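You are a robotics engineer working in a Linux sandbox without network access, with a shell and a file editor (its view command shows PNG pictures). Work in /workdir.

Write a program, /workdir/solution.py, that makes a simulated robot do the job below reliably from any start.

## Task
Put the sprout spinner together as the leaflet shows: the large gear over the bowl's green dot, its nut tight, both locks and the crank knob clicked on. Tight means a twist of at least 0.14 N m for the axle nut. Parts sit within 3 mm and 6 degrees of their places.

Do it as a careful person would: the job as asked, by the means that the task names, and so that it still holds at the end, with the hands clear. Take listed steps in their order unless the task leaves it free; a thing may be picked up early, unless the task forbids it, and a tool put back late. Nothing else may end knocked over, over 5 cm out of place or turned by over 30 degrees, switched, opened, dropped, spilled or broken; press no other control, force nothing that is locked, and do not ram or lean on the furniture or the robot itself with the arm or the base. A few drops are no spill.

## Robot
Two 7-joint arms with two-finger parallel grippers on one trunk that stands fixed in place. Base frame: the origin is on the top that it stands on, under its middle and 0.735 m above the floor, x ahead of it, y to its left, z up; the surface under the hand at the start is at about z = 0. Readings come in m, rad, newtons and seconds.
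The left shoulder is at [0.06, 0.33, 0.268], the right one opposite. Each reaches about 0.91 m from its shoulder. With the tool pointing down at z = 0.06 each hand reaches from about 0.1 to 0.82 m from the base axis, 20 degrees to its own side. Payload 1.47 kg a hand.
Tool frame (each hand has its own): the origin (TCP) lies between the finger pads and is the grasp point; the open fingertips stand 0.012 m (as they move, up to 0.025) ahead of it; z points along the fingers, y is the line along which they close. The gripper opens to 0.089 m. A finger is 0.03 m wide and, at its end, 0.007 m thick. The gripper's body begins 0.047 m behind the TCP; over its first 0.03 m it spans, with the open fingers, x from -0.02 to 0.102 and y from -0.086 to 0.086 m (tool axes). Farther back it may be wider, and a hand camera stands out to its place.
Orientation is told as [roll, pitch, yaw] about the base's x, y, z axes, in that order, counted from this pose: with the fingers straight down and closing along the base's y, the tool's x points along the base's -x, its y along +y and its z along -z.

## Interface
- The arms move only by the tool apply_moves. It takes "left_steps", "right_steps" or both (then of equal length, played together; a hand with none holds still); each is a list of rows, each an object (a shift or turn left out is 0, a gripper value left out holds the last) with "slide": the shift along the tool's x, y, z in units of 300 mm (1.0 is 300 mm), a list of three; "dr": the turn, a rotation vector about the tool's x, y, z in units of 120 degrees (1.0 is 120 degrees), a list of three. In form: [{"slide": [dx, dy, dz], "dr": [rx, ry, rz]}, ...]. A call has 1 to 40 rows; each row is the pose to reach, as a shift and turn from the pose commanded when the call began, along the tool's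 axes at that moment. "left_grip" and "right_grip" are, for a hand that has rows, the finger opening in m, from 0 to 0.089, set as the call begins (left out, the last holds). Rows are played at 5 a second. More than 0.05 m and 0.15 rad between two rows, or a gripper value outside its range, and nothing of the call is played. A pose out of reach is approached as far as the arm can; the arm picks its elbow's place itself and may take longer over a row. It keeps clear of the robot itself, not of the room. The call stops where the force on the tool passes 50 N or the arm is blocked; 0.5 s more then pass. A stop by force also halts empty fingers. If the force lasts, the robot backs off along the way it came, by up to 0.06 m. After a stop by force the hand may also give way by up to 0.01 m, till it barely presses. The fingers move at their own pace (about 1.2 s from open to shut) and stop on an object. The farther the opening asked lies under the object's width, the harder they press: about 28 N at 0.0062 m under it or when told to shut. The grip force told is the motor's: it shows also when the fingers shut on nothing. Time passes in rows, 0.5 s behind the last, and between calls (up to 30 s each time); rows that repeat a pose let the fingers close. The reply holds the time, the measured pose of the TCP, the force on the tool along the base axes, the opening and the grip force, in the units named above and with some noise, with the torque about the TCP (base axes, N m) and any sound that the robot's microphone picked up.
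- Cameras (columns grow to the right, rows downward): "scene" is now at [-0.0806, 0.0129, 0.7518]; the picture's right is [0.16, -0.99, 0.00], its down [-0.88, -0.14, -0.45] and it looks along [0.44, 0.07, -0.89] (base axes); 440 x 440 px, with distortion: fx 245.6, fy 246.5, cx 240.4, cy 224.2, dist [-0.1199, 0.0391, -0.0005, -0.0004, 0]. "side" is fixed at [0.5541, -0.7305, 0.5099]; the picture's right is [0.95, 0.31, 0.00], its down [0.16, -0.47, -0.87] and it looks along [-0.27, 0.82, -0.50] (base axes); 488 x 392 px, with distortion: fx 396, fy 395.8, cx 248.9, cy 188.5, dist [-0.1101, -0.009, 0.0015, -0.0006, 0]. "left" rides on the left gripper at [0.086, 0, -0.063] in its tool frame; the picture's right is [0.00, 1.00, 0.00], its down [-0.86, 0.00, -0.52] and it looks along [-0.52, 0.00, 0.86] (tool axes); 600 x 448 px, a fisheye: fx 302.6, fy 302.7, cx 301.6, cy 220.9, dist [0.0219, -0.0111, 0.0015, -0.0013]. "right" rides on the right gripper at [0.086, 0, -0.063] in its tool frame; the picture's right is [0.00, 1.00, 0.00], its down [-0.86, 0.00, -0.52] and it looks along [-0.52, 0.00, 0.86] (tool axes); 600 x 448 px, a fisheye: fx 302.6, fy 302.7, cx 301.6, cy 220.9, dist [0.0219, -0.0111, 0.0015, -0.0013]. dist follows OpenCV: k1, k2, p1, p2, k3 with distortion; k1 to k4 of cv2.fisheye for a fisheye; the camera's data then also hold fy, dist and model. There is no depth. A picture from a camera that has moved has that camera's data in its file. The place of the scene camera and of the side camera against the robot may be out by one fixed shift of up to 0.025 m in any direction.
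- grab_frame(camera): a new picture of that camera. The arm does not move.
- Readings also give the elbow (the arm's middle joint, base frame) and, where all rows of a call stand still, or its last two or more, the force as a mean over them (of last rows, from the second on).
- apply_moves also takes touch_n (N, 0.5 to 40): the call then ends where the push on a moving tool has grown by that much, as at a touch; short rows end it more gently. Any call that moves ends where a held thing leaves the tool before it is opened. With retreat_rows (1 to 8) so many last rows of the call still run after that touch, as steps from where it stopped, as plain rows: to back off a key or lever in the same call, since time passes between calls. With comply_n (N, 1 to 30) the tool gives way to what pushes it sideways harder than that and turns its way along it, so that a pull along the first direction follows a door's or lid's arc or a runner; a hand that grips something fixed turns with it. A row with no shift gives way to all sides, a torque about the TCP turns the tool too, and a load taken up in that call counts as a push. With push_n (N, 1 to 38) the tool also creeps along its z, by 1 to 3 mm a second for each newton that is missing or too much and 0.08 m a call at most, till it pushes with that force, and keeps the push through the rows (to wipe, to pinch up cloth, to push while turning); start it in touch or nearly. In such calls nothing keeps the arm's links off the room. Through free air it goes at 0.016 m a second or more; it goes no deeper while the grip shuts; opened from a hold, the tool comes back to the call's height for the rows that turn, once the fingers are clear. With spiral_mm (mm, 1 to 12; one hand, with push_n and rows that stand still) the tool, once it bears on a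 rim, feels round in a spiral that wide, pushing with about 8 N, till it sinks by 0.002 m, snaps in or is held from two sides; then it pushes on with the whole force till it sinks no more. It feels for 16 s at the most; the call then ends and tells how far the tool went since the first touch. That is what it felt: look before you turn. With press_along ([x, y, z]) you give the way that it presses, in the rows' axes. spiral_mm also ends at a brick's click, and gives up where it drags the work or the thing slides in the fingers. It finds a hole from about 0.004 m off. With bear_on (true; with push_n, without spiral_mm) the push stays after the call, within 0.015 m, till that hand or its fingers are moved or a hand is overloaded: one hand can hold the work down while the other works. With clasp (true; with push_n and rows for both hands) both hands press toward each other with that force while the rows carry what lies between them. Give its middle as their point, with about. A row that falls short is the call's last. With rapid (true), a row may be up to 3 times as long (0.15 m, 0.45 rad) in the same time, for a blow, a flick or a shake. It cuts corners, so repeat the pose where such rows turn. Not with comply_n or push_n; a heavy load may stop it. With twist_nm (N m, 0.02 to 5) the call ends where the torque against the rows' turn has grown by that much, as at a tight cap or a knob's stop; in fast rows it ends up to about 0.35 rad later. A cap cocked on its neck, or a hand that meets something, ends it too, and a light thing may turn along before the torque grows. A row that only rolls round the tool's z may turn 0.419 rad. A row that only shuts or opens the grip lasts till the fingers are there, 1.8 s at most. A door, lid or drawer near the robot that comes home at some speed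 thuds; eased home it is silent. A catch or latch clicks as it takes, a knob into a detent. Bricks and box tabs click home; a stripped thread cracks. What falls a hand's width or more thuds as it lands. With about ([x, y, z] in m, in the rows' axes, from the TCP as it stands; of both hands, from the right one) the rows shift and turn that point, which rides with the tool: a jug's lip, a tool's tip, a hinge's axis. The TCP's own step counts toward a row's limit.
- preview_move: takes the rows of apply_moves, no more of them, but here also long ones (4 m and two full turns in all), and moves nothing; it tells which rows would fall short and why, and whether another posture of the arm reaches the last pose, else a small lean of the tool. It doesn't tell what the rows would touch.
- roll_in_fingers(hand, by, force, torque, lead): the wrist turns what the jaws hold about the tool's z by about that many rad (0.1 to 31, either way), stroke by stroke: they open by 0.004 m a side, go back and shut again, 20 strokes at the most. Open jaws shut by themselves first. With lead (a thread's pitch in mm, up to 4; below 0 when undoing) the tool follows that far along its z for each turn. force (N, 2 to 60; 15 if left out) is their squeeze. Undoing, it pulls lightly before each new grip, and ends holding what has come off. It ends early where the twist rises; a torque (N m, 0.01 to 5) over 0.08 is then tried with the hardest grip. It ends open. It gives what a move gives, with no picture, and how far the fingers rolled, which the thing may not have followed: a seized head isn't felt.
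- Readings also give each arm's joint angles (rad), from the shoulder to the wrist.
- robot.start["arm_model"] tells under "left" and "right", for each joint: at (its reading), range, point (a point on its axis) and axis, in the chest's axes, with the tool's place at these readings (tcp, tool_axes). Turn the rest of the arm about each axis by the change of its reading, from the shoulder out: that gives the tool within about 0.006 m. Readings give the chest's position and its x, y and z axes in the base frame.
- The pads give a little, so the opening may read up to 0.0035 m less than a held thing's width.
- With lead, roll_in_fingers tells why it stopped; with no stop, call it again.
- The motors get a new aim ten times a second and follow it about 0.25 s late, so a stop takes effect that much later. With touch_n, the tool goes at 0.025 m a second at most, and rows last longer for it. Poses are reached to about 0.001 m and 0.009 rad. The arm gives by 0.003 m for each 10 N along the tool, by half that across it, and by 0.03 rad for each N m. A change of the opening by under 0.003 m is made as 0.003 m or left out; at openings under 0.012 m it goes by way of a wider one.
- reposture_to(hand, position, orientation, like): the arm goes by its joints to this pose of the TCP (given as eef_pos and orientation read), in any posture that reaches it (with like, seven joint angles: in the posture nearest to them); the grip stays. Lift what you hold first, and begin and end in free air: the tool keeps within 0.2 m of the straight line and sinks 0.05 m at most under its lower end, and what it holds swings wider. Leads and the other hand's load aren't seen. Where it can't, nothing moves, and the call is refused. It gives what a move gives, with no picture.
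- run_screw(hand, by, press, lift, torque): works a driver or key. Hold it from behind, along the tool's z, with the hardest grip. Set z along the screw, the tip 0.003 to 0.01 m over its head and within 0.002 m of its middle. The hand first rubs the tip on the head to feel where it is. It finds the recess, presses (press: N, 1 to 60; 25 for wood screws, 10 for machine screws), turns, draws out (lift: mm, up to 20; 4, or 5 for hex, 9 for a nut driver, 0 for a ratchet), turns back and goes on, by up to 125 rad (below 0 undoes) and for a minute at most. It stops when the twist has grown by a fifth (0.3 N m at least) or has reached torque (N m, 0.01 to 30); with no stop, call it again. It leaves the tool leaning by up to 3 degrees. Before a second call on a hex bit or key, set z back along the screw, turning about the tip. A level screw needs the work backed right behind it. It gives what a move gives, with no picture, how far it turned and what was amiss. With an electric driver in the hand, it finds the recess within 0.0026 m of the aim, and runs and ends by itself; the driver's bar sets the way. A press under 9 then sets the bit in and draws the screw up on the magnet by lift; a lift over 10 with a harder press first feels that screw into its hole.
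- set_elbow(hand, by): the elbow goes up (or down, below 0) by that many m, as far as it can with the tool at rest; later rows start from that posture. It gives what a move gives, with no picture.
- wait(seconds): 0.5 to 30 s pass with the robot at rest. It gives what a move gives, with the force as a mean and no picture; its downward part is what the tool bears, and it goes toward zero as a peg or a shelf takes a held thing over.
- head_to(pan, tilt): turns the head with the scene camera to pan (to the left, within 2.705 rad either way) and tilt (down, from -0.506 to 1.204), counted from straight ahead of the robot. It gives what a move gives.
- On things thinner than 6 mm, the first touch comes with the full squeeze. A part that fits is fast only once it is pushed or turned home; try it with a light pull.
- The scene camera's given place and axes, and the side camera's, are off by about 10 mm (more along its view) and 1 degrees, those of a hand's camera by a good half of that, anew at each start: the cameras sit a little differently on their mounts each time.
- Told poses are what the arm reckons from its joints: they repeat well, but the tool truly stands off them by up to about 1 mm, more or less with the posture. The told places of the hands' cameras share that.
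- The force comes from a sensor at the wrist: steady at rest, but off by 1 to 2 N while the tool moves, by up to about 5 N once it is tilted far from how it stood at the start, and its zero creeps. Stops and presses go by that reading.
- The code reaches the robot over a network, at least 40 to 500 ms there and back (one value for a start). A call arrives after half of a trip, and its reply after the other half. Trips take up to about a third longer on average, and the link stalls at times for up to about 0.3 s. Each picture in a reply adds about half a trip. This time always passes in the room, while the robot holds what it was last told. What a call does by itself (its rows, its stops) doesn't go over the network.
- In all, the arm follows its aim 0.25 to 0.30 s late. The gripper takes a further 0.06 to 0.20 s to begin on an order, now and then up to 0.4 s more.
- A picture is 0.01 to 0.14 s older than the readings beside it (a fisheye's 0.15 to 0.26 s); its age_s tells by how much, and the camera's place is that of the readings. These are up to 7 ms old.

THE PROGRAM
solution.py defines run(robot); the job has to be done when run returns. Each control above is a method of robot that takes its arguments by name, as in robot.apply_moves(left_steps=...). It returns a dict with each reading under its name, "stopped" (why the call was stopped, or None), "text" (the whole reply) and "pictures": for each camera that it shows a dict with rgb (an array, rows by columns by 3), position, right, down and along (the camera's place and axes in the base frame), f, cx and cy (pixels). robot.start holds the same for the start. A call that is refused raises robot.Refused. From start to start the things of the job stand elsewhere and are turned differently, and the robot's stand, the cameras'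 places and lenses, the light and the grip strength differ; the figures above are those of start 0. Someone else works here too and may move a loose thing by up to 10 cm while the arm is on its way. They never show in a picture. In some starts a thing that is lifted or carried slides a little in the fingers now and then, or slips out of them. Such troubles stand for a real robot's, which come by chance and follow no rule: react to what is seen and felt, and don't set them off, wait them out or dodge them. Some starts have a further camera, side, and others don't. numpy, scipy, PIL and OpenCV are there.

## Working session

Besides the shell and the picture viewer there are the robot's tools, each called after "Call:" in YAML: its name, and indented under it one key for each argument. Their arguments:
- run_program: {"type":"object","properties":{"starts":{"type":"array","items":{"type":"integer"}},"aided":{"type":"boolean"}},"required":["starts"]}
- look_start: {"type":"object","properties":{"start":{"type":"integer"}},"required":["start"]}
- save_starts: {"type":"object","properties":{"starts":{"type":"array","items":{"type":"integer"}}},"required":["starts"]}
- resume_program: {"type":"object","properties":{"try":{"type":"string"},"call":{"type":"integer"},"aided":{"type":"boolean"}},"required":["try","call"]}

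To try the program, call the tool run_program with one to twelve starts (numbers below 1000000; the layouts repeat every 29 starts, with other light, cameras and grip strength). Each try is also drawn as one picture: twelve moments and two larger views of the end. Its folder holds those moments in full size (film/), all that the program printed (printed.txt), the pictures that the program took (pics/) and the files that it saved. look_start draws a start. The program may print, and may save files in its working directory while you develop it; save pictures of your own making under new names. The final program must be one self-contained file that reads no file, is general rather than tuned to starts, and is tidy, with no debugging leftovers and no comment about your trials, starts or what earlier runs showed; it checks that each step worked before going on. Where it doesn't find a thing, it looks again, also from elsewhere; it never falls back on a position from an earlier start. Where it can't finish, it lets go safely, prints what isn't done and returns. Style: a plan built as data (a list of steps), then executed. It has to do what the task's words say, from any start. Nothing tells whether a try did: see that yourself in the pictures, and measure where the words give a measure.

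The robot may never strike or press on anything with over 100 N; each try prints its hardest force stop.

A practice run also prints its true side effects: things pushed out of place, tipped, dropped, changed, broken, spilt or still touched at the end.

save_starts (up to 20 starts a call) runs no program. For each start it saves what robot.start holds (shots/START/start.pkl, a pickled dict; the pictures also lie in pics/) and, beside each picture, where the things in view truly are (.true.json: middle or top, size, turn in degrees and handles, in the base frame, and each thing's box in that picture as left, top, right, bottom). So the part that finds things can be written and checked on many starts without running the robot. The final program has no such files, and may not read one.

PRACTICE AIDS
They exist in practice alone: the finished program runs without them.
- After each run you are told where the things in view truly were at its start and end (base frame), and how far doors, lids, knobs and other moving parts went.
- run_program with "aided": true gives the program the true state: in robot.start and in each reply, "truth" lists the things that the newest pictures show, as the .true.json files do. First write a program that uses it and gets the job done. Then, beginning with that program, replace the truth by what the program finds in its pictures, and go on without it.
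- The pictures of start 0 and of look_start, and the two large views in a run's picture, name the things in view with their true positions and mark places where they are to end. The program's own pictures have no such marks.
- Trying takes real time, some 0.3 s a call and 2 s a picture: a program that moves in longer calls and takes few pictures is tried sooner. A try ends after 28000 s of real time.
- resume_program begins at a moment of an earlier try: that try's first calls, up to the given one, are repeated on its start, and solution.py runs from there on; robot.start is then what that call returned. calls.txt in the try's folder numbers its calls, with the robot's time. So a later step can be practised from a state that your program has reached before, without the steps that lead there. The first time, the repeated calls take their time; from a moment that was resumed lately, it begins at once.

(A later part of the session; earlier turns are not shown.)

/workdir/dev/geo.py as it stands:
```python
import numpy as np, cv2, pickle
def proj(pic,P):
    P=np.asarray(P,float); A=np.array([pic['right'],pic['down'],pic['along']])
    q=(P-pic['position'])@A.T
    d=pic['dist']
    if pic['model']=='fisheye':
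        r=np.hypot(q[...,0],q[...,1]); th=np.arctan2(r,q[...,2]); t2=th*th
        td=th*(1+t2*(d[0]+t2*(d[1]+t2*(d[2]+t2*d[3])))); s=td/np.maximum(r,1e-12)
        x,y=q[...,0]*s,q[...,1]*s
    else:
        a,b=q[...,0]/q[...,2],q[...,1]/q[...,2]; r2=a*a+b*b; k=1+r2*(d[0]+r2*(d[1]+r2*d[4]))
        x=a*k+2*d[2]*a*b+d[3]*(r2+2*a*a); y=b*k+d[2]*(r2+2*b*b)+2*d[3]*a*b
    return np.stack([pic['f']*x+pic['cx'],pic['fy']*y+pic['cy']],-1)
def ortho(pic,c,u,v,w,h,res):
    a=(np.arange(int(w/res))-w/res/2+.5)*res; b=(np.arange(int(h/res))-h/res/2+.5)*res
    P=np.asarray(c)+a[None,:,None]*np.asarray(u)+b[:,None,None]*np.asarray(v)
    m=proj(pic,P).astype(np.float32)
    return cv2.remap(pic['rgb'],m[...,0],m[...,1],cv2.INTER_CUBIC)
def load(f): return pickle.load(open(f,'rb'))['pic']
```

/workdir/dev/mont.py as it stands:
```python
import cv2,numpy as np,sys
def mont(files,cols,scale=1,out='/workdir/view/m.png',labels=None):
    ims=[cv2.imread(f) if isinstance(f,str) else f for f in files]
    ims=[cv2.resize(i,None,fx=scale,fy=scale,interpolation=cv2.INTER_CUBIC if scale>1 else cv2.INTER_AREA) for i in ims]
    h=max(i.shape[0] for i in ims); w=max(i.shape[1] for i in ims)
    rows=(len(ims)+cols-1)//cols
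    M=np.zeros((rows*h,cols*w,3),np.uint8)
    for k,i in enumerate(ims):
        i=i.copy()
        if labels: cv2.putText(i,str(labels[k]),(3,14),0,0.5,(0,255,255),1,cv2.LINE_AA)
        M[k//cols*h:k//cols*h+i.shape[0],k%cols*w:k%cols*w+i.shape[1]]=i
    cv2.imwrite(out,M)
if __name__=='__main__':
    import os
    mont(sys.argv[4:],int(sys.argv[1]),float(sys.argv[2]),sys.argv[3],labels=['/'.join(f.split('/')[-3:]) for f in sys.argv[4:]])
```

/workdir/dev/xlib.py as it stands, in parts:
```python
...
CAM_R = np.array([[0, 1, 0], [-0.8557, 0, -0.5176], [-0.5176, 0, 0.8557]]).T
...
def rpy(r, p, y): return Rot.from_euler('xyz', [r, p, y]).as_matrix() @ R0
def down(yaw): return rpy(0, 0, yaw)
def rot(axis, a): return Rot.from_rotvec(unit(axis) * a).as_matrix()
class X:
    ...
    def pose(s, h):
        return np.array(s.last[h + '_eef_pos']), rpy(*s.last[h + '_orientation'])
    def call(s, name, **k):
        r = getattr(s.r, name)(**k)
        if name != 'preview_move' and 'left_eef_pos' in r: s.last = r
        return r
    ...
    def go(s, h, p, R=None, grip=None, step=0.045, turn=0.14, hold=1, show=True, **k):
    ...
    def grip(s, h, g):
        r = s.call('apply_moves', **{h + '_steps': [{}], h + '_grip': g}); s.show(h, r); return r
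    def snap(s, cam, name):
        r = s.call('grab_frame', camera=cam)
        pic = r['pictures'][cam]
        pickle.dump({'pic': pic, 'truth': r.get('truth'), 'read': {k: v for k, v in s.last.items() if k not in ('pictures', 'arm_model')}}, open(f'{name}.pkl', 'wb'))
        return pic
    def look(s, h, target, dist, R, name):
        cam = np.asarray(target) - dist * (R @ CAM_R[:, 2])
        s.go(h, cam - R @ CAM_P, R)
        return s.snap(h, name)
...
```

View /workdir/runs/004_start0/film.png

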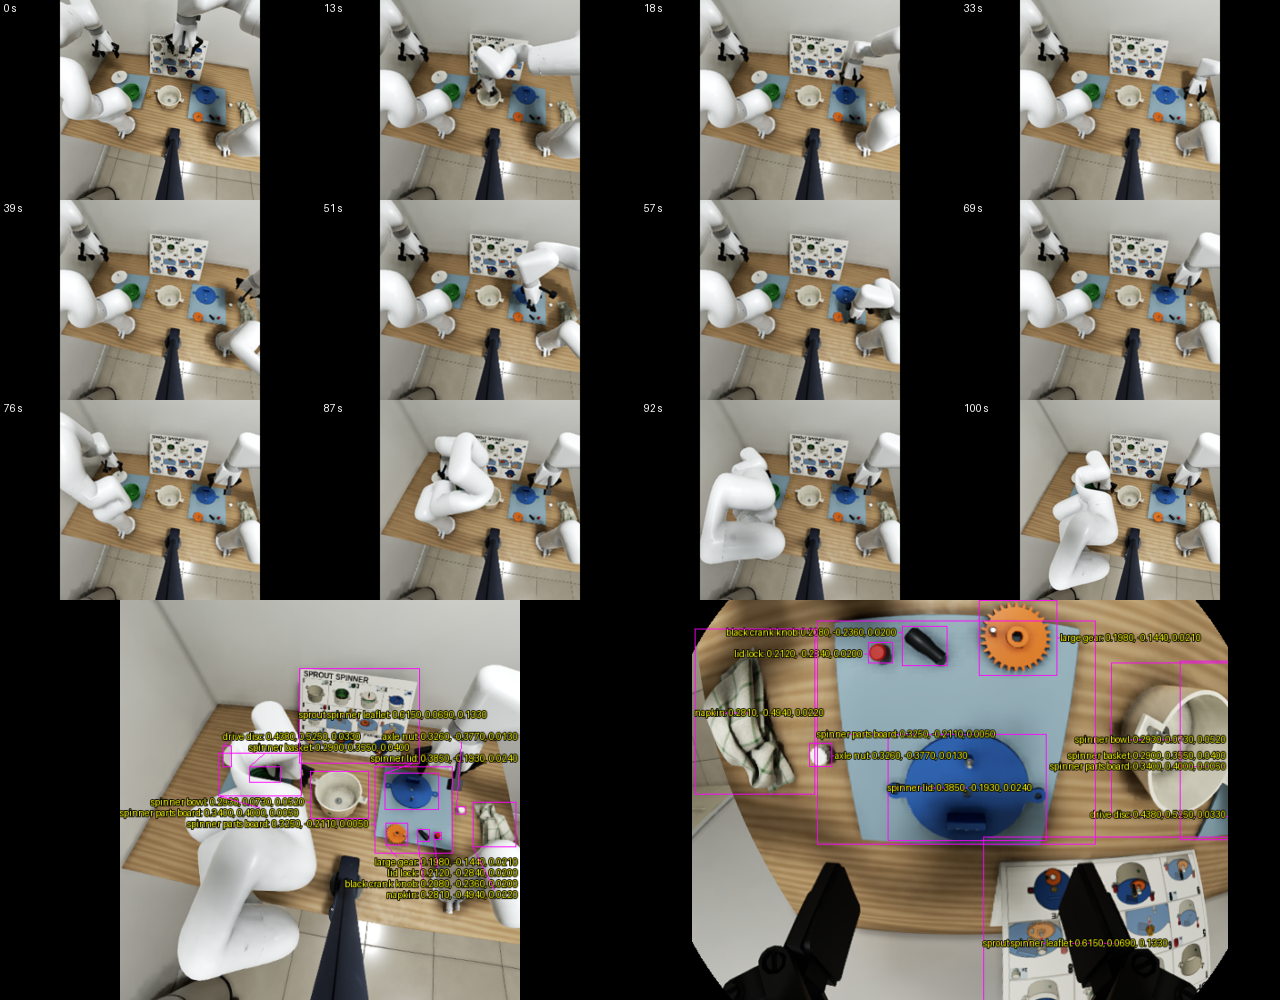

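```bash
cd /workdir; cat > dev/e3.py <<'E'
def run(robot):
    np.set_printoptions(precision=2,suppress=True,linewidth=200)
    x = X(robot); h='right'
    p, R = x.pose(h)
    C = [p, R]
    def rep(tag, pic=True):
        p, R = x.pose(h)
        s = f"{tag:10s} t={x.last['time']:.1f} told-cmd {(p-C[0])*1000} {Rot.from_matrix(R@C[1].T).as_rotvec()*1000}"
        if pic:
            c = x.snap(h, f'c{x.n:02d}'); x.n += 1
            Rc = np.array([c['right'], c['down'], c['along']]).T @ CAM_R.T
            s += f"  cam-cmd {(c['position']-Rc@np.array([0.086,0,-0.0635])-C[0])*1000} {Rot.from_matrix(Rc@C[1].T).as_rotvec()*1000}"
        print(s, x.last[h+'_joint angles'])
    def mv(p, R, hold=1):
        d = C[1].T @ (np.asarray(p) - C[0]); w = Rot.from_matrix(C[1].T @ R).as_rotvec()
        n = max(1, math.ceil(np.linalg.norm(d) / .045), math.ceil(np.linalg.norm(w) / .14))
        rows = [{'slide': list(d * (i + 1) / n / 0.3), 'dr': list(w * (i + 1) / n / math.radians(120))} for i in range(n)]
        x.call('apply_moves', right_steps=rows + [rows[-1]] * hold)
        C[0], C[1] = np.asarray(p), R
    for i in range(3):
        x.call('wait', seconds=0.5); rep('rest')
    c = np.array([0.293, 0.073, 0.17])
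    mv(c, down(0), 0); rep('move')
    for i in range(3):
        x.call('wait', seconds=0.5); rep('rest')
    for d in ([.001,0,0],[.002,0,0],[.005,0,0],[.02,0,0],[0,0,0],[0,0,.02],[0,0,0]):
        mv(c + d, down(0)); rep(str(d))
    for yaw in (0.7, 0, -0.8, -1.6, -2.4, -3.1, -1.6, 0):
        mv(c, down(yaw)); rep(f'yaw {yaw}')
        x.call('wait', seconds=0.5); rep('rest', False)
    for g in (0.06, 0.03, 0.018, 0.008, 0.0):
        x.grip(h, g); rep(f'grip {g}'); x.snap('side', f'side{g}')
E
cat dev/xlib.py dev/e3.py > solution.py
```

```text
(no output)
```

Call:
run_program:
  starts: [0]

```text
start 0: the program ran to its end; ended at 58 s after 67 calls; force stops 0; side effects: none; picture: runs/005_start0/film.png
truly, at the start (base frame, m): spinner bowl middle [0.293, 0.073, 0.052], turned -105.0 degrees; spinner basket middle [0.29, 0.355, 0.04], turned 76.0 degrees; drive disc middle [0.438, 0.525, 0.033], turned -84.0 degrees; spinner lid middle [0.385, -0.193, 0.024], turned -92.0 degrees; small gear middle [0.304, 0.23, 0.01], turned 129.0 degrees; large gear middle [0.198, -0.144, 0.021], turned -102.0 degrees; lid lock middle [0.165, 0.459, 0.01], turned -115.0 degrees; lid lock middle [0.212, -0.284, 0.02], turned 116.0 degrees; axle nut middle [0.326, -0.377, 0.013], turned -43.0 degrees; black crank knob middle [0.208, -0.236, 0.02], turned -7.0 degrees; spinner parts board middle [0.34, 0.4, 0.005], turned -90.0 degrees; sprout spinner leaflet middle [0.615, 0.069, 0.133], turned -91.0 degrees; spinner parts board middle [0.325, -0.211, 0.005], turned -92.0 degrees
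truly, at the end (base frame, m): spinner bowl middle [0.293, 0.073, 0.052], turned -105.0 degrees; spinner basket middle [0.29, 0.355, 0.04], turned 76.0 degrees; drive disc middle [0.438, 0.525, 0.033], turned -84.0 degrees; spinner lid middle [0.385, -0.193, 0.024], turned -92.0 degrees; small gear middle [0.304, 0.23, 0.01], turned 129.0 degrees; large gear middle [0.198, -0.144, 0.021], turned -102.0 degrees; lid lock middle [0.165, 0.459, 0.01], turned -115.0 degrees; lid lock middle [0.212, -0.284, 0.02], turned 116.0 degrees; axle nut middle [0.326, -0.377, 0.013], turned -43.0 degrees; black crank knob middle [0.208, -0.236, 0.02], turned -7.0 degrees; spinner parts board middle [0.34, 0.4, 0.005], turned -90.0 degrees; sprout spinner leaflet middle [0.615, 0.069, 0.133], turned -91.0 degrees; spinner parts board middle [0.325, -0.211, 0.005], turned -92.0 degrees
1, 0.1697] ori [0.0, 0.0, -0.002] F [-0.5, 0.4, -0.2] M [-0.05, -0.07, -0.01] gap 0.06 gf 0.2 q [0.703, 0.054, 0.346, 2.157, -0.023, 0.932, -2.077] stop=None 
    TEXT ['left_mean force: [-0.09, 0.03, 0.12]', 'right_mean force: [-0.46, 0.15, -0.13]', "right joints allow a turn about the tool's z of: [5.061, -0.873]"]
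grip 0.06  t=50.8 told-cmd [ 0.1 -0.9 -0.3] [ 0.  0. -2.]  cam-cmd [ 0.46 -0.3  -0.53] [ 0.39 -0.86 -2.54] [0.703, 0.054, 0.346, 2.157, -0.023, 0.932, -2.077]
t=52.8 right pos [0.2931, 0.0721, 0.1696] ori [0.0, 0.0, -0.002] F [-0.5, 0.1, 0.0] M [-0.01, -0.08, -0.01] gap 0.03 gf 0.1 q [0.703, 0.054, 0.346, 2.157, -0.023, 0.932, -2.075] stop=None 
    TEXT ['left_mean force: [-0.06, 0.03, 0.12]', 'right_mean force: [-0.48, 0.18, -0.11]', "right joints allow a turn about the tool's z of: [5.061, -0.873]"]
grip 0.03  t=52.8 told-cmd [ 0.1 -0.9 -0.4] [ 0.  0. -2.]  cam-cmd [ 0.45 -0.3  -0.63] [ 0.39 -0.77 -2.54] [0.703, 0.054, 0.346, 2.157, -0.023, 0.932, -2.075]
t=54.4 right pos [0.293, 0.0721, 0.1706] ori [0.0, 0.0, -0.002] F [-0.1, 0.1, 0.1] M [-0.01, -0.02, -0.01] gap 0.018 gf 0.0 q [0.703, 0.052, 0.346, 2.155, -0.023, 0.935, -2.077] stop=None 
    TEXT ['left_mean force: [-0.06, 0.03, 0.12]', 'right_mean force: [-0.33, 0.1, 0.05]', "right joints allow a turn about the tool's z of: [5.061, -0.873]"]
grip 0.018 t=54.4 told-cmd [ 0.  -0.9  0.6] [ 0.  0. -2.]  cam-cmd [0.48 0.01 0.4 ] [ 0.37 -1.22 -2.49] [0.703, 0.052, 0.346, 2.155, -0.023, 0.935, -2.077]
t=55.9 right pos [0.2929, 0.0721, 0.1704] ori [0.0, 0.0, -0.002] F [-0.2, 0.1, 0.0] M [0.0, -0.03, -0.01] gap 0.008 gf 0.0 q [0.703, 0.052, 0.346, 2.155, -0.023, 0.935, -2.077] stop=None 
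    TEXT ['left_mean force: [-0.06, 0.05, 0.14]', 'right_mean force: [-0.31, 0.08, 0.12]', "right joints allow a turn about the tool's z of: [5.061, -0.873]"]
grip 0.008 t=55.9 told-cmd [-0.1 -0.9  0.4] [ 0.  0. -2.]  cam-cmd [ 0.47 -0.1   0.3 ] [ 0.25 -1.13 -2.48] [0.703, 0.052, 0.346, 2.155, -0.023, 0.935, -2.077]
t=57.7 right pos [0.2929, 0.0721, 0.1704] ori [0.0, 0.0, -0.002] F [-0.2, 0.1, 0.3] M [0.0, -0.03, -0.01] gap 0.0 gf 23.2 q [0.703, 0.052, 0.346, 2.157, -0.023, 0.935, -2.077] stop=None 
    TEXT ['left_mean force: [-0.06, 0.03, 0.15]', 'right_mean force: [-0.31, 0.06, 0.13]', "right joints allow a turn about the tool's z of: [5.061, -0.873]"]
grip 0.0   t=57.7 told-cmd [-0.1 -0.9  0.4] [ 0.  0. -2.]  cam-cmd [ 0.47 -0.1   0.3 ] [ 0.25 -1.13 -2.48] [0.703, 0.052, 0.346, 2.157, -0.023, 0.935, -2.077]
```

```bash
cd /workdir; cut -c1-200 runs/005_start0/printed.txt | grep -v TEXT
```

```text
rest       t=1.1 told-cmd [ 0.1 -0.2  0. ] [0. 0. 0.]  cam-cmd [ 0.42  0.58 -0.09] [-0.77 -0.14  0.28] [0.707, 0.026, 0.112, 1.625, -0.003, 1.492, -2.323]
rest       t=2.5 told-cmd [0. 0. 0.] [0. 0. 0.]  cam-cmd [ 0.41  0.69 -0.2 ] [-0.78 -0.05  0.49] [0.707, 0.026, 0.112, 1.625, -0.003, 1.492, -2.323]
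rest       t=3.9 told-cmd [0.1 0.  0. ] [0. 0. 0.]  cam-cmd [ 0.41  0.69 -0.2 ] [-0.78 -0.05  0.49] [0.707, 0.026, 0.112, 1.625, -0.003, 1.492, -2.323]
move       t=5.8 told-cmd [-0.6  0.   0.6] [-2. -0.  2.]  cam-cmd [-0.39  0.29  0.  ] [-1.44 -0.05  0.96] [0.808, 0.054, 0.244, 2.152, -0.017, 0.939, -2.082]
rest       t=7.2 told-cmd [-0.2 -0.3  0.7] [0. 0. 0.]  cam-cmd [0.02 0.19 0.31] [-0.58 -0.14  0.43] [0.806, 0.052, 0.243, 2.154, -0.016, 0.937, -2.084]
rest       t=8.6 told-cmd [-0.2 -0.3  0.7] [0. 0. 0.]  cam-cmd [0.02 0.19 0.31] [-0.58 -0.14  0.43] [0.806, 0.052, 0.243, 2.154, -0.016, 0.937, -2.084]
rest       t=10.0 told-cmd [-0.2 -0.3  0.7] [0. 0. 0.]  cam-cmd [0.02 0.19 0.31] [-0.58 -0.14  0.43] [0.806, 0.052, 0.243, 2.154, -0.016, 0.937, -2.084]
[0.001, 0, 0] t=11.3 told-cmd [-0.2 -0.3  0.2] [0. 0. 0.]  cam-cmd [0.42 0.32 0.32] [-0.18 -0.27  0.41] [0.806, 0.054, 0.243, 2.152, -0.016, 0.935, -2.086]
[0.002, 0, 0] t=12.7 told-cmd [-0.1 -0.2  0.2] [0. 0. 0.]  cam-cmd [ 0.2   0.49 -0.01] [-0.46  0.09  0.29] [0.805, 0.058, 0.241, 2.149, -0.017, 0.937, -2.086]
[0.005, 0, 0] t=14.0 told-cmd [-0.1 -0.4  0.1] [0. 0. 0.]  cam-cmd [ 0.33 -0.12 -0.09] [-0.55 -0.18  0.26] [0.801, 0.061, 0.239, 2.145, -0.017, 0.937, -2.093]
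[0.02, 0, 0] t=15.3 told-cmd [ 0.  -0.9  0.4] [0. 0. 0.]  cam-cmd [ 0.12 -0.3   0.21] [-0.83 -0.14  0.67] [0.785, 0.086, 0.229, 2.115, -0.023, 0.944, -2.115]
[0, 0, 0]  t=16.7 told-cmd [ 0.2 -0.8  0.1] [0. 0. 0.]  cam-cmd [0.52 0.04 0.02] [-0.34 -0.27  0.63] [0.801, 0.052, 0.246, 2.155, -0.016, 0.935, -2.084]
[0, 0, 0.02] t=18.0 told-cmd [-0.5 -0.7 -0.5] [0. 0. 0.]  cam-cmd [-0.08 -0.02 -0.88] [-0.63 -0.27  0.35] [0.799, 0.026, 0.25, 2.126, -0.009, 0.99, -2.089]
[0, 0, 0]  t=19.4 told-cmd [-0.3 -0.2  0.4] [0. 0. 0.]  cam-cmd [0.13 0.53 0.12] [-0.6  -0.36  0.8 ] [0.799, 0.054, 0.251, 2.152, -0.017, 0.937, -2.082]
yaw 0.7    t=21.5 told-cmd [-0.2 -0.2  0.4] [0. 0. 2.]  cam-cmd [0.5  0.37 0.07] [-0.13  0.41  1.05] [0.77, 0.054, 0.279, 2.154, -0.017, 0.935, -2.784]
rest       t=22.9 told-cmd [-0.2 -0.2  0.5] [0. 0. 0.] [0.77, 0.054, 0.279, 2.154, -0.017, 0.935, -2.782]
yaw 0      t=24.8 told-cmd [-0.2 -0.3  0.3] [ 0.  0. -4.]  cam-cmd [ 0.25  0.39 -0.03] [-0.09 -0.77 -2.34] [0.78, 0.054, 0.271, 2.154, -0.019, 0.935, -2.079]
rest       t=26.1 told-cmd [-0.2 -0.3  0.3] [ 0.  0. -2.] [0.778, 0.054, 0.271, 2.154, -0.019, 0.935, -2.079]
yaw -0.8   t=28.3 told-cmd [-0.2 -0.2  0.1] [-0.72 -0.7  -4.  ]  cam-cmd [ 0.14  0.8  -0.28] [-0.91 -1.07 -4.07] [0.791, 0.056, 0.26, 2.154, -0.019, 0.935, -1.276]
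rest       t=29.6 told-cmd [-0.2 -0.2  0.1] [-1.44 -1.39 -3.  ] [0.791, 0.056, 0.26, 2.154, -0.019, 0.935, -1.278]
yaw -1.6   t=31.8 told-cmd [-0.2 -0.2 -0.1] [-2.    0.06  0.  ]  cam-cmd [ 0.58  0.75 -0.58] [-1.42 -0.14 -0.19] [0.801, 0.056, 0.25, 2.152, -0.017, 0.937, -0.482]
rest       t=33.1 told-cmd [-0.2 -0.2 -0.1] [-2.    0.06  1.  ] [0.801, 0.056, 0.25, 2.152, -0.017, 0.937, -0.482]
yaw -2.4   t=35.2 told-cmd [ 0.1 -0.1 -0.5] [-1.35  1.48 -1.  ]  cam-cmd [ 0.87  0.82 -0.89] [-1.    0.78 -1.17] [0.812, 0.056, 0.237, 2.152, -0.016, 0.937, 0.318]
rest       t=36.6 told-cmd [ 0.1 -0.1 -0.4] [-1.35  1.47 -0.  ] [0.812, 0.056, 0.237, 2.152, -0.016, 0.937, 0.316]
yaw -3.1   t=38.8 told-cmd [ 0.  -0.2  0.1] [-0.08  2.   -0.  ]  cam-cmd [ 0.92  0.44 -0.33] [ 0.13  0.78 -0.09] [0.82, 0.054, 0.227, 2.152, -0.012, 0.937, 1.014]
rest       t=40.1 told-cmd [ 0.  -0.2  0.1] [-0.08  2.   -0.  ] [0.82, 0.054, 0.227, 2.152, -0.012, 0.937, 1.014]
yaw -1.6   t=43.2 told-cmd [ 0.2 -1.   0. ] [-1.    0.03 -2.  ]  cam-cmd [ 0.56 -0.16 -0.28] [-1.53 -0.2  -2.77] [0.763, 0.054, 0.286, 2.154, -0.019, 0.937, -0.48]
rest       t=44.6 told-cmd [ 0.2 -0.9  0. ] [-2.    0.06 -4.  ] [0.764, 0.054, 0.286, 2.154, -0.019, 0.937, -0.478]
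yaw 0      t=47.9 told-cmd [ 0.1 -1.  -0.3] [ 0.  0. -2.]  cam-cmd [ 0.45 -0.24 -0.53] [ 0.32 -0.77 -1.85] [0.703, 0.054, 0.346, 2.157, -0.023, 0.932, -2.077]
rest       t=49.3 told-cmd [ 0.1 -0.9 -0.3] [ 0.  0. -2.] [0.703, 0.054, 0.346, 2.157, -0.023, 0.934, -2.077]
t=50.8 right pos [0.2931, 0.0721, 0.1697] ori [0.0, 0.0, -0.002] F [-0.5, 0.4, -0.2] M [-0.05, -0.07, -0.01] gap 0.06 gf 0.2 q [0.703, 0.054, 0.346, 2.157, -0.023, 0.932, -2.077] stop=None 
grip 0.06  t=50.8 told-cmd [ 0.1 -0.9 -0.3] [ 0.  0. -2.]  cam-cmd [ 0.46 -0.3  -0.53] [ 0.39 -0.86 -2.54] [0.703, 0.054, 0.346, 2.157, -0.023, 0.932, -2.077]
t=52.8 right pos [0.2931, 0.0721, 0.1696] ori [0.0, 0.0, -0.002] F [-0.5, 0.1, 0.0] M [-0.01, -0.08, -0.01] gap 0.03 gf 0.1 q [0.703, 0.054, 0.346, 2.157, -0.023, 0.932, -2.075] stop=None 
grip 0.03  t=52.8 told-cmd [ 0.1 -0.9 -0.4] [ 0.  0. -2.]  cam-cmd [ 0.45 -0.3  -0.63] [ 0.39 -0.77 -2.54] [0.703, 0.054, 0.346, 2.157, -0.023, 0.932, -2.075]
t=54.4 right pos [0.293, 0.0721, 0.1706] ori [0.0, 0.0, -0.002] F [-0.1, 0.1, 0.1] M [-0.01, -0.02, -0.01] gap 0.018 gf 0.0 q [0.703, 0.052, 0.346, 2.155, -0.023, 0.935, -2.077] stop=None 
grip 0.018 t=54.4 told-cmd [ 0.  -0.9  0.6] [ 0.  0. -2.]  cam-cmd [0.48 0.01 0.4 ] [ 0.37 -1.22 -2.49] [0.703, 0.052, 0.346, 2.155, -0.023, 0.935, -2.077]
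t=55.9 right pos [0.2929, 0.0721, 0.1704] ori [0.0, 0.0, -0.002] F [-0.2, 0.1, 0.0] M [0.0, -0.03, -0.01] gap 0.008 gf 0.0 q [0.703, 0.052, 0.346, 2.155, -0.023, 0.935, -2.077] stop=None 
grip 0.008 t=55.9 told-cmd [-0.1 -0.9  0.4] [ 0.  0. -2.]  cam-cmd [ 0.47 -0.1   0.3 ] [ 0.25 -1.13 -2.48] [0.703, 0.052, 0.346, 2.155, -0.023, 0.935, -2.077]
t=57.7 right pos [0.2929, 0.0721, 0.1704] ori [0.0, 0.0, -0.002] F [-0.2, 0.1, 0.3] M [0.0, -0.03, -0.01] gap 0.0 gf 23.2 q [0.703, 0.052, 0.346, 2.157, -0.023, 0.935, -2.077] stop=None 
grip 0.0   t=57.7 told-cmd [-0.1 -0.9  0.4] [ 0.  0. -2.]  cam-cmd [ 0.47 -0.1   0.3 ] [ 0.25 -1.13 -2.48] [0.703, 0.052, 0.346, 2.157, -0.023, 0.935, -2.077]
```

```bash
cd /workdir; cat > dev/meas.py <<'E'
import sys,glob; sys.path.insert(0,'/workdir/dev')
from xlib import *
from geo import *
from mont import mont
from scipy.optimize import least_squares
from scipy.ndimage import map_coordinates, gaussian_filter1d
np.set_printoptions(precision=3,suppress=True,linewidth=200)
def corr(pic,m):
    """m: shift (camera axes, m) and turn (camera axes)"""
    C=np.array([pic['right'],pic['down'],pic['along']]).T
    u,_,vt=np.linalg.svd(C); C=u@vt
    C2=C@Rot.from_rotvec(m[3:6]).as_matrix()
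    q=dict(pic); q['position']=pic['position']+C@m[:3]; q['right'],q['down'],q['along']=C2.T
    if len(m)>6:
        q['f']=pic['f']*(1+m[6]); q['fy']=pic['fy']*(1+m[6]); q['cx']=pic['cx']+m[7]*300; q['cy']=pic['cy']+m[8]*300
    return q
def ring(c,r,z,n=120):
    a=np.arange(n)*2*np.pi/n; N=np.stack([np.cos(a),np.sin(a),0*a],1)
    return np.array([c[0],c[1],z])+r*N, N
def search(pic,P,N,rng,chan,sign):
    uv=proj(pic,P); T=np.cross([0,0,1],N); t=proj(pic,P+T*1e-4)-uv; t/=np.linalg.norm(t,axis=1)[:,None]
    n=np.stack([t[:,1],-t[:,0]],1); n*=np.sign(np.sum(n*(proj(pic,P+N*1e-4)-uv),1))[:,None]
    im=pic['rgb'].astype(np.float32)@np.array(chan,np.float32)
    s=np.arange(-rng-1.5,rng+1.6,0.25); pr=0
    for k in(-1,0,1):
        q=uv[:,None]+s[None,:,None]*n[:,None]+k*t[:,None]
        pr=pr+map_coordinates(im,[q[...,1],q[...,0]],order=1,mode='nearest')/3
    g=sign*gaussian_filter1d(pr,3,axis=1,order=1)[:,6:-6]*4; s=s[6:-6]
    i=np.clip(g.argmax(1),1,len(s)-2); r=np.arange(len(i)); a,b,c=g[r,i-1],g[r,i],g[r,i+1]
    off=s[i]+0.25*np.clip(0.5*(a-c)/(a-2*b+c-1e-9),-1,1)
    ok=(b>4)&(uv[:,0]>5)&(uv[:,0]<595)&(uv[:,1]>5)&(uv[:,1]<443)&(g.argmax(1)==i)
    return uv+off[:,None]*n,n,ok
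def solve(items,p0,free,rngs=(25,15,8,4,2.5,2),show=True):
    """items: (pic,fn(p)->(P,N),chan,sign); p has 'm'"""
    p={k:np.array(v,float) for k,v in p0.items()}
    def unpack(x):
        q=dict(p); i=0
        for k in free:
            n=p[k].size; q[k]=x[i:i+n].reshape(p[k].shape); i+=n
        return q
    for rng in rngs:
        obs=[search(corr(pic,p['m']),*fn(p),rng,ch,sg) for pic,fn,ch,sg in items]
        def res(x):
            q=unpack(x)
            return np.concatenate([np.sum((proj(corr(pic,q['m']),fn(q)[0])-u)*n,1)[ok] for (pic,fn,_,_),(u,n,ok) in zip(items,obs)]+[q['m'][:3]/0.01,q['m'][3:6]/0.02])
        r=least_squares(res,np.concatenate([p[k].ravel() for k in free]),loss='cauchy',f_scale=max(.3,rng/6),x_scale=1e-3)
        p=unpack(r.x)
        if show: print(rng,np.median(abs(r.fun)).round(3),len(r.fun))
    p['per']=[np.median(abs(np.sum((proj(corr(pic,p['m']),fn(p)[0])-u)*n,1)[ok])) if ok.any() else -1 for (pic,fn,_,_),(u,n,ok) in zip(items,obs)]
    return p
if __name__=='__main__':
    B=[load(f'runs/004_start0/bowl_{i}.pkl') for i in range(4)]+[load(f'runs/005_start0/c{i:02d}.pkl') for i in (5,7,10,12,14,15,16,17,18,19,20,21)]
    L=[load(f'runs/004_start0/lid_{i}.pkl') for i in range(4)]
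    items=[(b,lambda p:ring(p['bc'],p['ro'],p['zr']),(0,0,1),-1) for b in B]
    p=solve(items,dict(m=np.zeros(6),bc=[.293,.073],ro=.079,zr=.088),['m','bc'])
    p.pop('per'); p.update(ri=.075,lc=[.385,-.193],lr=.079,lz=.014)
    items+=[(b,lambda p:ring(p['bc'],p['ri'],p['zr']),(0,0,1),1) for b in B]
    items+=[(b,lambda p:ring(p['lc'],p['lr'],p['lz']),(1,0.5,0),1) for b in L]
    p=solve(items,p,['m','bc','ro','zr','ri','lc','lr','lz'],(5,3,2,2))
    for k,v in p.items(): print(k,np.array(v)*1000 if k!='per' else np.array(v))
    pickle.dump(p,open('dev/cal0.pkl','wb'))
    p.pop('per'); p['m']=np.r_[p['m'],0,0,0]
    p=solve(items,p,['m','bc','ro','zr','ri','lc','lr','lz'],(2,2))
    for k,v in p.items(): print(k,np.array(v)*1000 if k!='per' else np.array(v))
E
python3 dev/meas.py
```

```text
25 0.278 1879
15 0.239 1867
8 0.209 1801
4 0.194 1765
2.5 0.189 1762
2 0.184 1734
5 0.214 3928
3 0.209 3906
2 0.208 3904
2 0.208 3903
m [ 2.033 -2.515  5.486  2.906 -5.618  5.641]
bc [294.015  73.928]
ro 79.01151656755418
zr 85.41476014932402
ri 73.6770206514161
lc [ 386.025 -192.513]
lr 78.83030834541208
lz 12.15915986454696
per [0.328 0.166 0.164 0.2   0.136 0.53  0.115 0.099 0.185 0.157 0.176 0.164 0.178 0.303 0.285 0.157 0.193 0.361 0.217 0.233 0.228 0.473 0.199 0.108 0.166 0.16  0.174 0.243 0.414 0.401 0.158 0.137 0.748
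 0.291 0.252 0.319]
2 0.209 3904
2 0.206 3902
m [ 2.137 -2.615  5.795  8.953  5.418  6.035 -1.617 11.792 -6.588]
bc [294.015  73.926]
ro 79.01050793703472
zr 85.43304330174323
ri 73.67421765036579
lc [ 386.03  -192.514]
lr 78.83370042037842
lz 12.179737687261476
per [0.31  0.153 0.163 0.189 0.136 0.529 0.113 0.101 0.176 0.141 0.181 0.175 0.184 0.317 0.283 0.162 0.188 0.355 0.228 0.236 0.222 0.464 0.199 0.107 0.169 0.157 0.18  0.246 0.415 0.404 0.151 0.134 0.76
 0.291 0.262 0.33 ]
```

```bash
cd /workdir; cat > dev/m2.py <<'E'
from meas import *
p=pickle.load(open('/workdir/dev/cal0.pkl','rb'))
def top(f,c,z,yaw,w,h=None,m=p['m'],px=580,grid=0.005,gam=0.7):
    pic=corr(load(f),m); u=np.array([np.cos(yaw),np.sin(yaw),0]); v=np.array([u[1],-u[0],0]); h=h or w
    res=w/px; im=ortho(pic,[c[0],c[1],z],u,v,w,h,res).astype(np.float32)
    im=np.ascontiguousarray((255*np.clip(im/np.percentile(im,99.5),0,1)**gam).astype(np.uint8)[:,:,::-1])
    H,W=im.shape[:2]
    for i in range(-30,31):
        for j in range(-30,31):
            x,y=int(W/2+i*grid/res),int(H/2+j*grid/res)
            if 0<=x<W and 0<=y<H: cv2.circle(im,(x,y),3 if i==0 and j==0 else 1,(255,0,255),-1)
    return im
if __name__=='__main__':
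    d='/workdir/runs/004_start0/'; r=np.radians
    b=p['bc']; by=r(-105); e=b+0.092*np.array([np.cos(by),np.sin(by)]); l=p['lc']; ly=r(-92); le=l-0.092*np.array([np.cos(ly),np.sin(ly)])
    mont([top(d+'lid_0.pkl',l,.0125,ly,.22,grid=.01),top(d+'lid_3.pkl',le,.0125,ly,.05),top(d+'lid_0.pkl',l,.0375,ly,.12),
      top(d+'bowl_0.pkl',b,.0855,by,.24,grid=.01),top(d+'bowl_2.pkl',e,.0855,by,.05),top(d+'bowl_0.pkl',b,.006,by,.06),
      top(d+'lgear_0.pkl',[.199,-.1435],.018,r(-102),.08),top(d+'knob_0.pkl',[.209,-.2355],.02,r(-7),.06),top(d+'nut_0.pkl',[.327,-.3765],.026,r(-43),.04)],3)
E
cd dev; python3 m2.py
```

```text
(no output)
```

View /workdir/view/m.png

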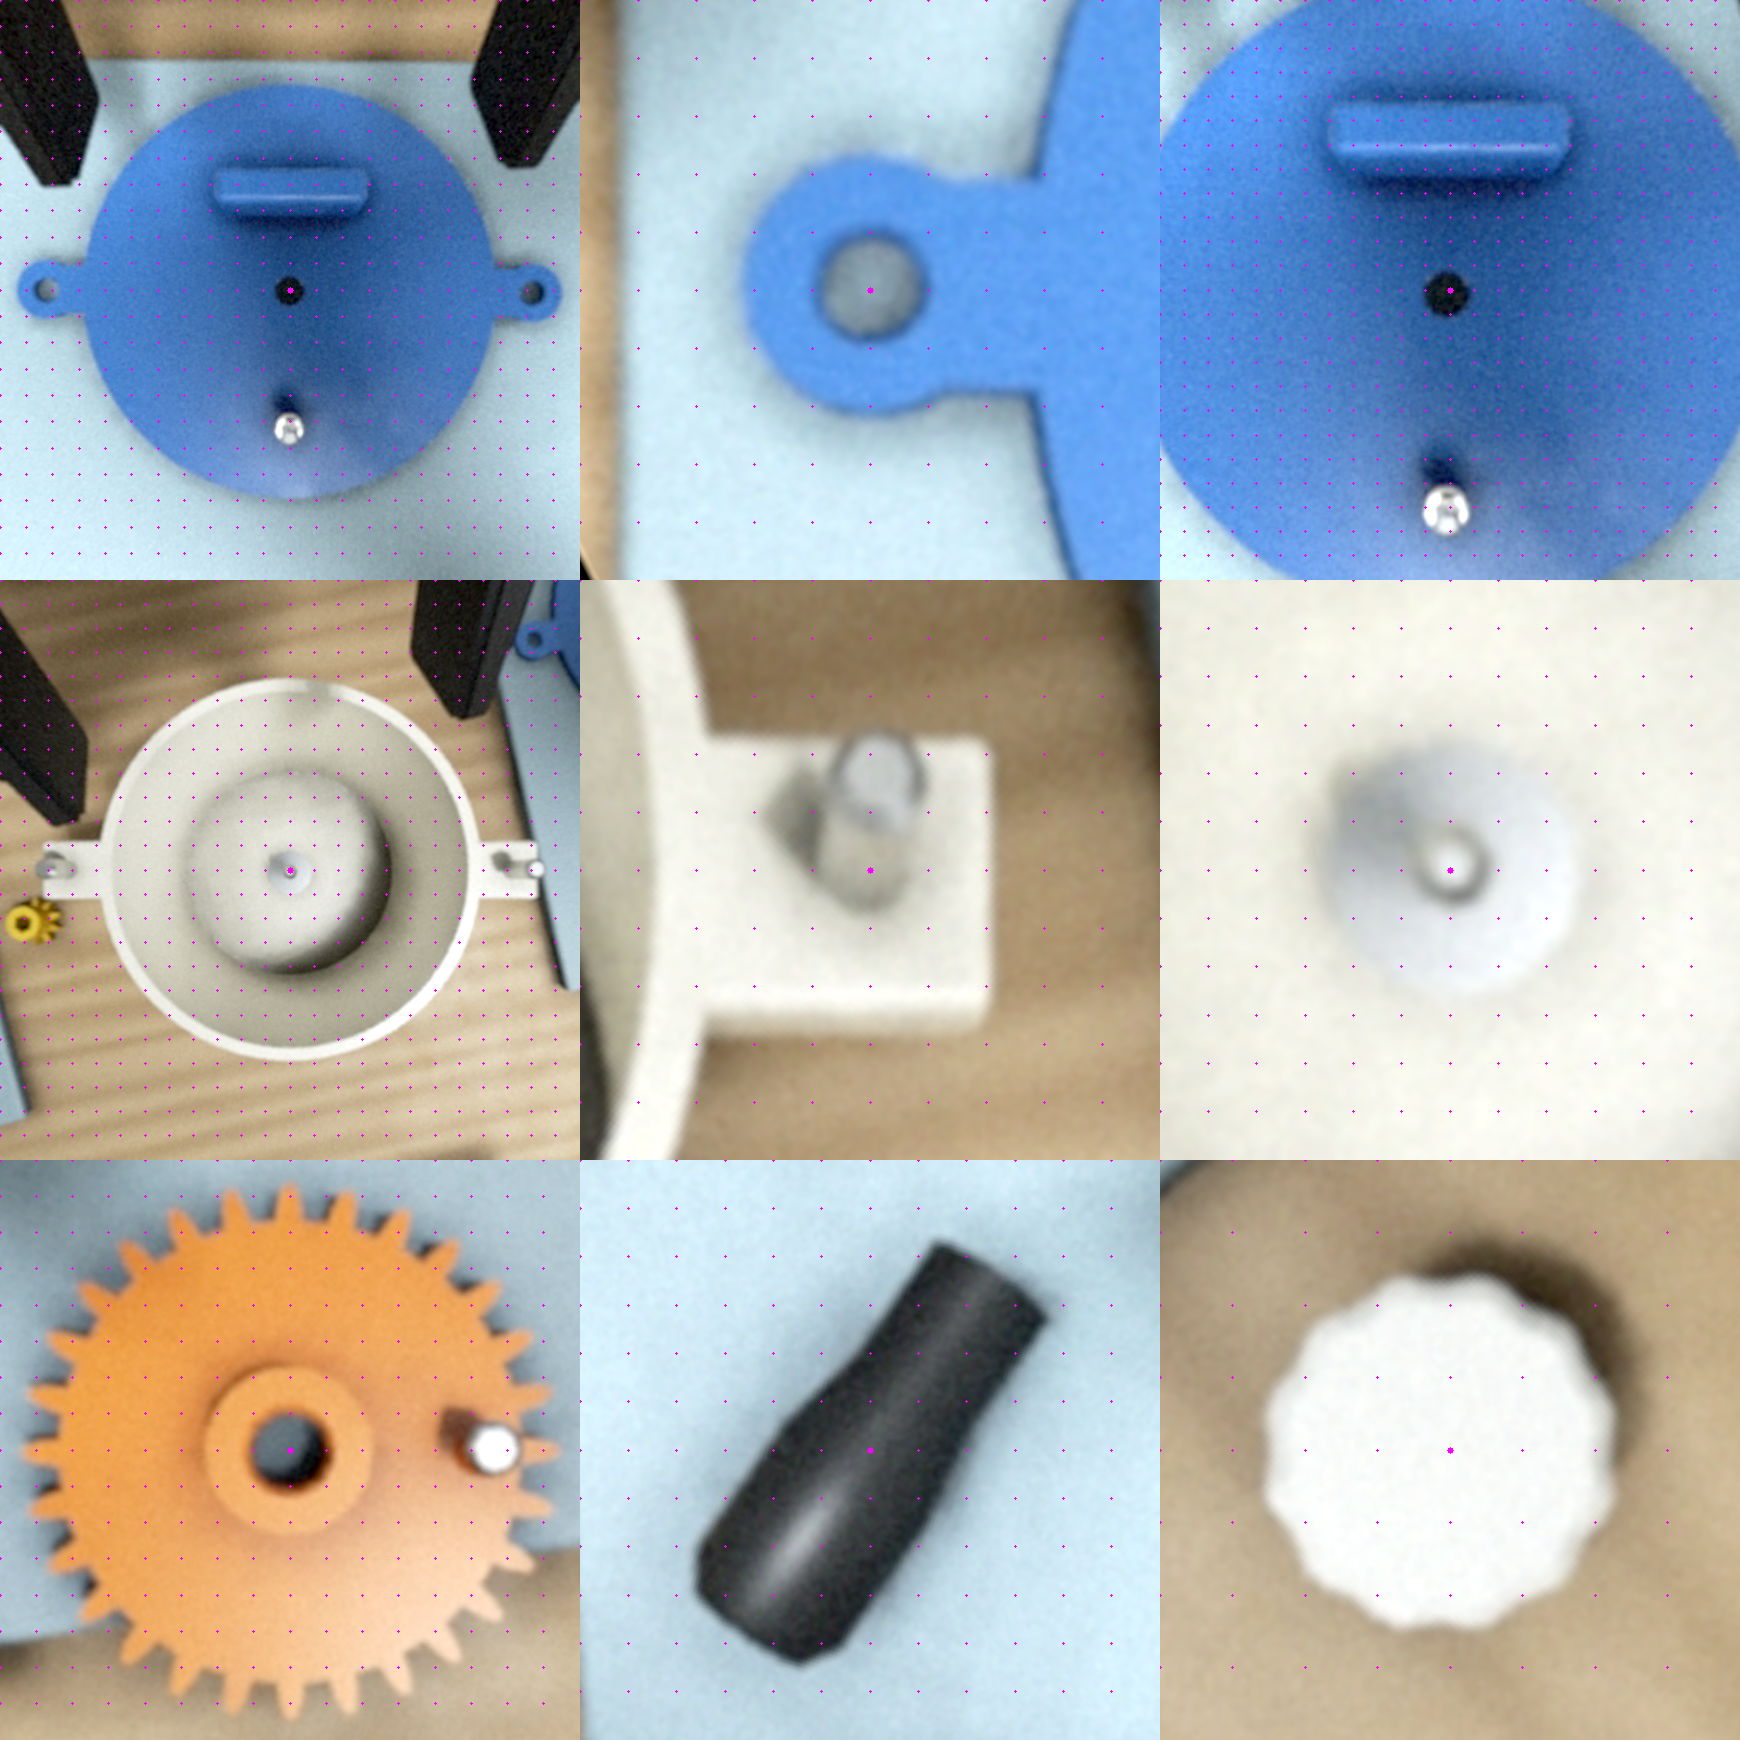

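```bash
cd /workdir; cat > dev/e4.py <<'E'
def run(robot):
    x = X(robot); r = math.radians
    def over(h, p, R, z=0.25, grip=None):
        p0, Ra = x.pose(h)
        if p0[2] < z - 0.01: x.go(h, [p0[0], p0[1], z], show=False)
        x.go(h, [p[0], p[1], max(z, p[2])], R, grip=grip, show=False)
    x.go('right', [0.35, -0.3, 0.3], show=False)
    for i, (pitch, yaw) in enumerate([(0.54, 0), (0, 0), (0, -0.9), (0, 0.9), (0.2, 2.0)]):
        x.look('left', [0.293, 0.073, 0.085], 0.2, rpy(0, pitch, yaw), f'lbowl_{i}')
    x.go('left', [0.35, 0.1, 0.3], down(0), show=False)
    def show(h, name, p, yaw, opening, out, dist, pitch=0):
        o = 'left' if h == 'right' else 'right'; s = 1 if h == 'right' else -1
        over(o, [0.38, 0.33 * s, 0.35], down(0), 0.35)
        R = down(yaw); p = np.array(p)
        over(h, p, R, grip=opening)
        x.go(h, p + [0, 0, 0.03], R); x.go(h, p, R, step=0.015, touch_n=8)
        x.snap(h, name + '_pre'); x.grip(h, 0.0); x.snap(h, name + '_held')
        x.go(h, p + [0, 0, 0.2], R); x.snap(h, name + '_up')
        Rs = rpy(0, -1.5708, 0 + s * 1.5708)
        c = np.array([0.36, -0.02 * s, 0.2])
        x.go(h, c + [0, -0.1 * s, 0.05], down(s * 1.2), show=False)
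        x.go(h, c, Rs); x.snap(h, name + '_level')
        t = c + [0, out * s, 0]
        x.look(o, t, dist + 0.06, rpy(0, 0.54, -s * 1.57), name + '_a')
        x.look(o, t, dist, rpy(0, 0.54, -s * 1.57), name + '_b')
        x.look(o, t, dist + 0.03, rpy(0, -0.3, -s * 1.57), name + '_c')
        x.look(o, t, dist + 0.06, rpy(0, 0.54, -s * 1.57), name + '_d')
        x.go(h, c, Rs @ rot([0, 0, 1], -s * 1.5708))
        x.snap(o, name + '_e')
        over(o, [0.38, 0.33 * s, 0.35], down(0), 0.35)
        x.go(h, c, Rs, show=False)
        x.go(h, c + [0, -0.1 * s, 0.05], down(s * 1.2), show=False)
        over(h, p, R); x.go(h, p + [0, 0, 0.01], R); x.go(h, p, R, step=0.01, touch_n=4); x.grip(h, opening)
        x.go(h, [p[0], p[1], 0.25], R, grip=opening, show=False)
    show('left', 'basket', [0.29, 0.355, 0.01 + 0.015 + 0.025], 0, 0.04, 0.01, 0.2)
    show('left', 'disc', [0.438, 0.525, 0.056 - 0.015 + 0.025], 0, 0.04, 0.04, 0.2)
    show('left', 'sgear', [0.304, 0.23, 0.0105 + 0.025], r(90 - 180), 0.04, 0.03, 0.17)
    show('right', 'lid', [0.386 + 0.033, -0.1925 - 0.001, 0.021 + 0.025], r(-92), 0.04, 0.03, 0.22)
    show('right', 'nut', [0.327, -0.3765, 0.014 + 0.025], r(0), 0.05, 0.03, 0.17)
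    show('right', 'lgear', [0.199, -0.1435, 0.012 + 0.018], r(0), 0.089, 0.02, 0.17)
    show('right', 'lock', [0.213, -0.2835, 0.02 + 0.025], r(90), 0.04, 0.03, 0.17)
E
cat dev/xlib.py dev/e4.py > solution.py
```

```text
(no output)
```

Call:
run_program:
  starts: [0]
  aided: true

```text
start 0: the program ran to its end; ended at 348 s after 228 calls; force stops 0; side effects: none; picture: runs/006_start0/film.png
truly, at the start (base frame, m): spinner bowl middle [0.293, 0.073, 0.052], turned -105.0 degrees; spinner basket middle [0.29, 0.355, 0.04], turned 76.0 degrees; drive disc middle [0.438, 0.525, 0.033], turned -84.0 degrees; spinner lid middle [0.385, -0.193, 0.024], turned -92.0 degrees; small gear middle [0.304, 0.23, 0.01], turned 129.0 degrees; large gear middle [0.198, -0.144, 0.021], turned -102.0 degrees; lid lock middle [0.165, 0.459, 0.01], turned -115.0 degrees; lid lock middle [0.212, -0.284, 0.02], turned 116.0 degrees; axle nut middle [0.326, -0.377, 0.013], turned -43.0 degrees; black crank knob middle [0.208, -0.236, 0.02], turned -7.0 degrees; spinner parts board middle [0.34, 0.4, 0.005], turned -90.0 degrees; sprout spinner leaflet middle [0.615, 0.069, 0.133], turned -91.0 degrees; spinner parts board middle [0.325, -0.211, 0.005], turned -92.0 degrees
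truly, at the end (base frame, m): spinner bowl middle [0.293, 0.073, 0.052], turned -105.0 degrees; spinner basket middle [0.29, 0.357, 0.04], turned 76.0 degrees; drive disc middle [0.396, 0.219, 0.029], turned -136.0 degrees; spinner lid middle [0.385, -0.194, 0.024], turned -92.0 degrees; small gear middle [0.305, 0.23, 0.01], turned 125.0 degrees; large gear middle [0.143, -0.206, 0.016], turned -134.0 degrees; lid lock middle [0.165, 0.459, 0.01], turned -115.0 degrees; lid lock middle [0.212, -0.284, 0.02], turned 116.0 degrees; axle nut middle [0.326, -0.377, 0.013], turned -37.0 degrees; black crank knob middle [0.211, -0.239, 0.02], turned -42.0 degrees; spinner parts board middle [0.325, -0.211, 0.005], turned -92.0 degrees; napkin middle [0.281, -0.494, 0.02], its own corners [[0.389, -0.496, 0.006], [0.292, -0.458, 0.001], [0.169, -0.466, 0.001], [0.261, -0.552, 0.001]], 17% lying open; spinner parts board middle [0.34, 0.4, 0.005], turned -90.0 degrees; sprout spinner leaflet middle [0.615, 0.069, 0.133], turned -91.0 degrees
.564] F [-3.3, -3.6, 25.3] M [-1.62, -0.07, -0.17] gap 0.0396 gf 0.0 q [-1.3, -0.564, 2.004, 1.459, 0.145, 1.742, 2.265] stop=None err [ 2.3 -4.9 13.6]
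    TEXT ["left joints allow a turn about the tool's z of: [5.585, -1.396]"]
t=329.6 left pos [0.357, 0.0635, 0.2911] ori [-0.005, -0.23, -1.567] F [0.0, 0.7, 0.1] M [-0.11, -0.01, 0.01] gap 0.0396 gf 0.2 q [-1.257, 0.792, 2.189, 2.255, -0.532, 1.234, 2.747] stop=None err [-3.   4.8 -7. ]
    TEXT ["left joints allow a turn about the tool's z of: [6.283, -0.698]"]
t=332.1 left pos [0.3612, -0.0315, 0.3327] ori [-0.005, 0.539, -1.569] F [-1.2, -1.3, -0.6] M [0.2, -0.19, -0.1] gap 0.0396 gf 0.0 q [0.377, 0.572, 1.021, 1.201, -0.637, 2.128, 2.824] stop=None err [ 1.2 -1.   0.9]
    TEXT ["left joints allow a turn about the tool's z of: [6.109, -0.349]"]
t=333.2 right pos [0.3584, -0.0678, 0.2268] ori [0.1, -0.771, 1.305] F [0.0, -0.2, -0.4] M [0.07, 0.0, 0.01] gap 0.0 gf 21.0 q [1.965, -2.018, -1.194, 2.651, -1.445, 1.363, -3.063] stop=None err [ -1.6 -47.8  26.8]
    TEXT ['right hand out of reach, approached as far as the arm can: row 1 (row 1: joint 2, 7 at its end (1 is at the shoulder); short by 0.003 m and 0.122 rad)', "right joints allow a turn about the tool's z of: [6.283, 0.0]"]
t=343.9 right pos [0.2122, -0.2834, 0.1965] ori [0.002, 0.002, 1.571] F [-0.1, -0.3, 0.1] M [0.04, 0.0, 0.0] gap 0.0 gf 20.6 q [1.906, -2.019, -0.63, 2.806, -0.77, 2.279, -3.063] stop=None err [-8.000e-01  1.000e-01  1.415e+02]
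    TEXT ['right hand out of reach, approached as far as the arm can: row 2 (row 2: joint 2, 7 at its end (1 is at the shoulder); short by 0.024 m and 0.0 rad)', "right joints allow a turn about the tool's z of: [0.698, 0.0]"]
t=344.9 right pos [0.2122, -0.282, 0.1933] ori [0.002, 0.003, 1.571] F [-0.2, -0.3, 0.2] M [0.04, -0.02, 0.0] gap 0.0 gf 20.9 q [1.902, -2.028, -0.642, 2.815, -0.78, 2.279, -3.063] stop=None err [ -0.8   1.5 148.3]
    TEXT ['right hand out of reach, approached as far as the arm can: row 1 (row 1: joint 2, 7 at its end (1 is at the shoulder); short by 0.007 m and 0.0 rad)', "right joints allow a turn about the tool's z of: [0.698, 0.0]"]
t=346.8 right pos [0.2121, -0.2819, 0.1933] ori [0.0, 0.011, 1.571] F [-0.1, -0.5, 0.4] M [0.09, -0.02, 0.0] gap 0.04 gf 0.1 q [1.906, -2.018, -0.642, 2.815, -0.78, 2.278, -3.06] stop=None 
    TEXT ['left_mean force: [-0.09, -0.24, -0.1]', 'right_mean force: [-0.22, -0.46, 0.32]', "right joints allow a turn about the tool's z of: [0.698, 0.0]"]
```

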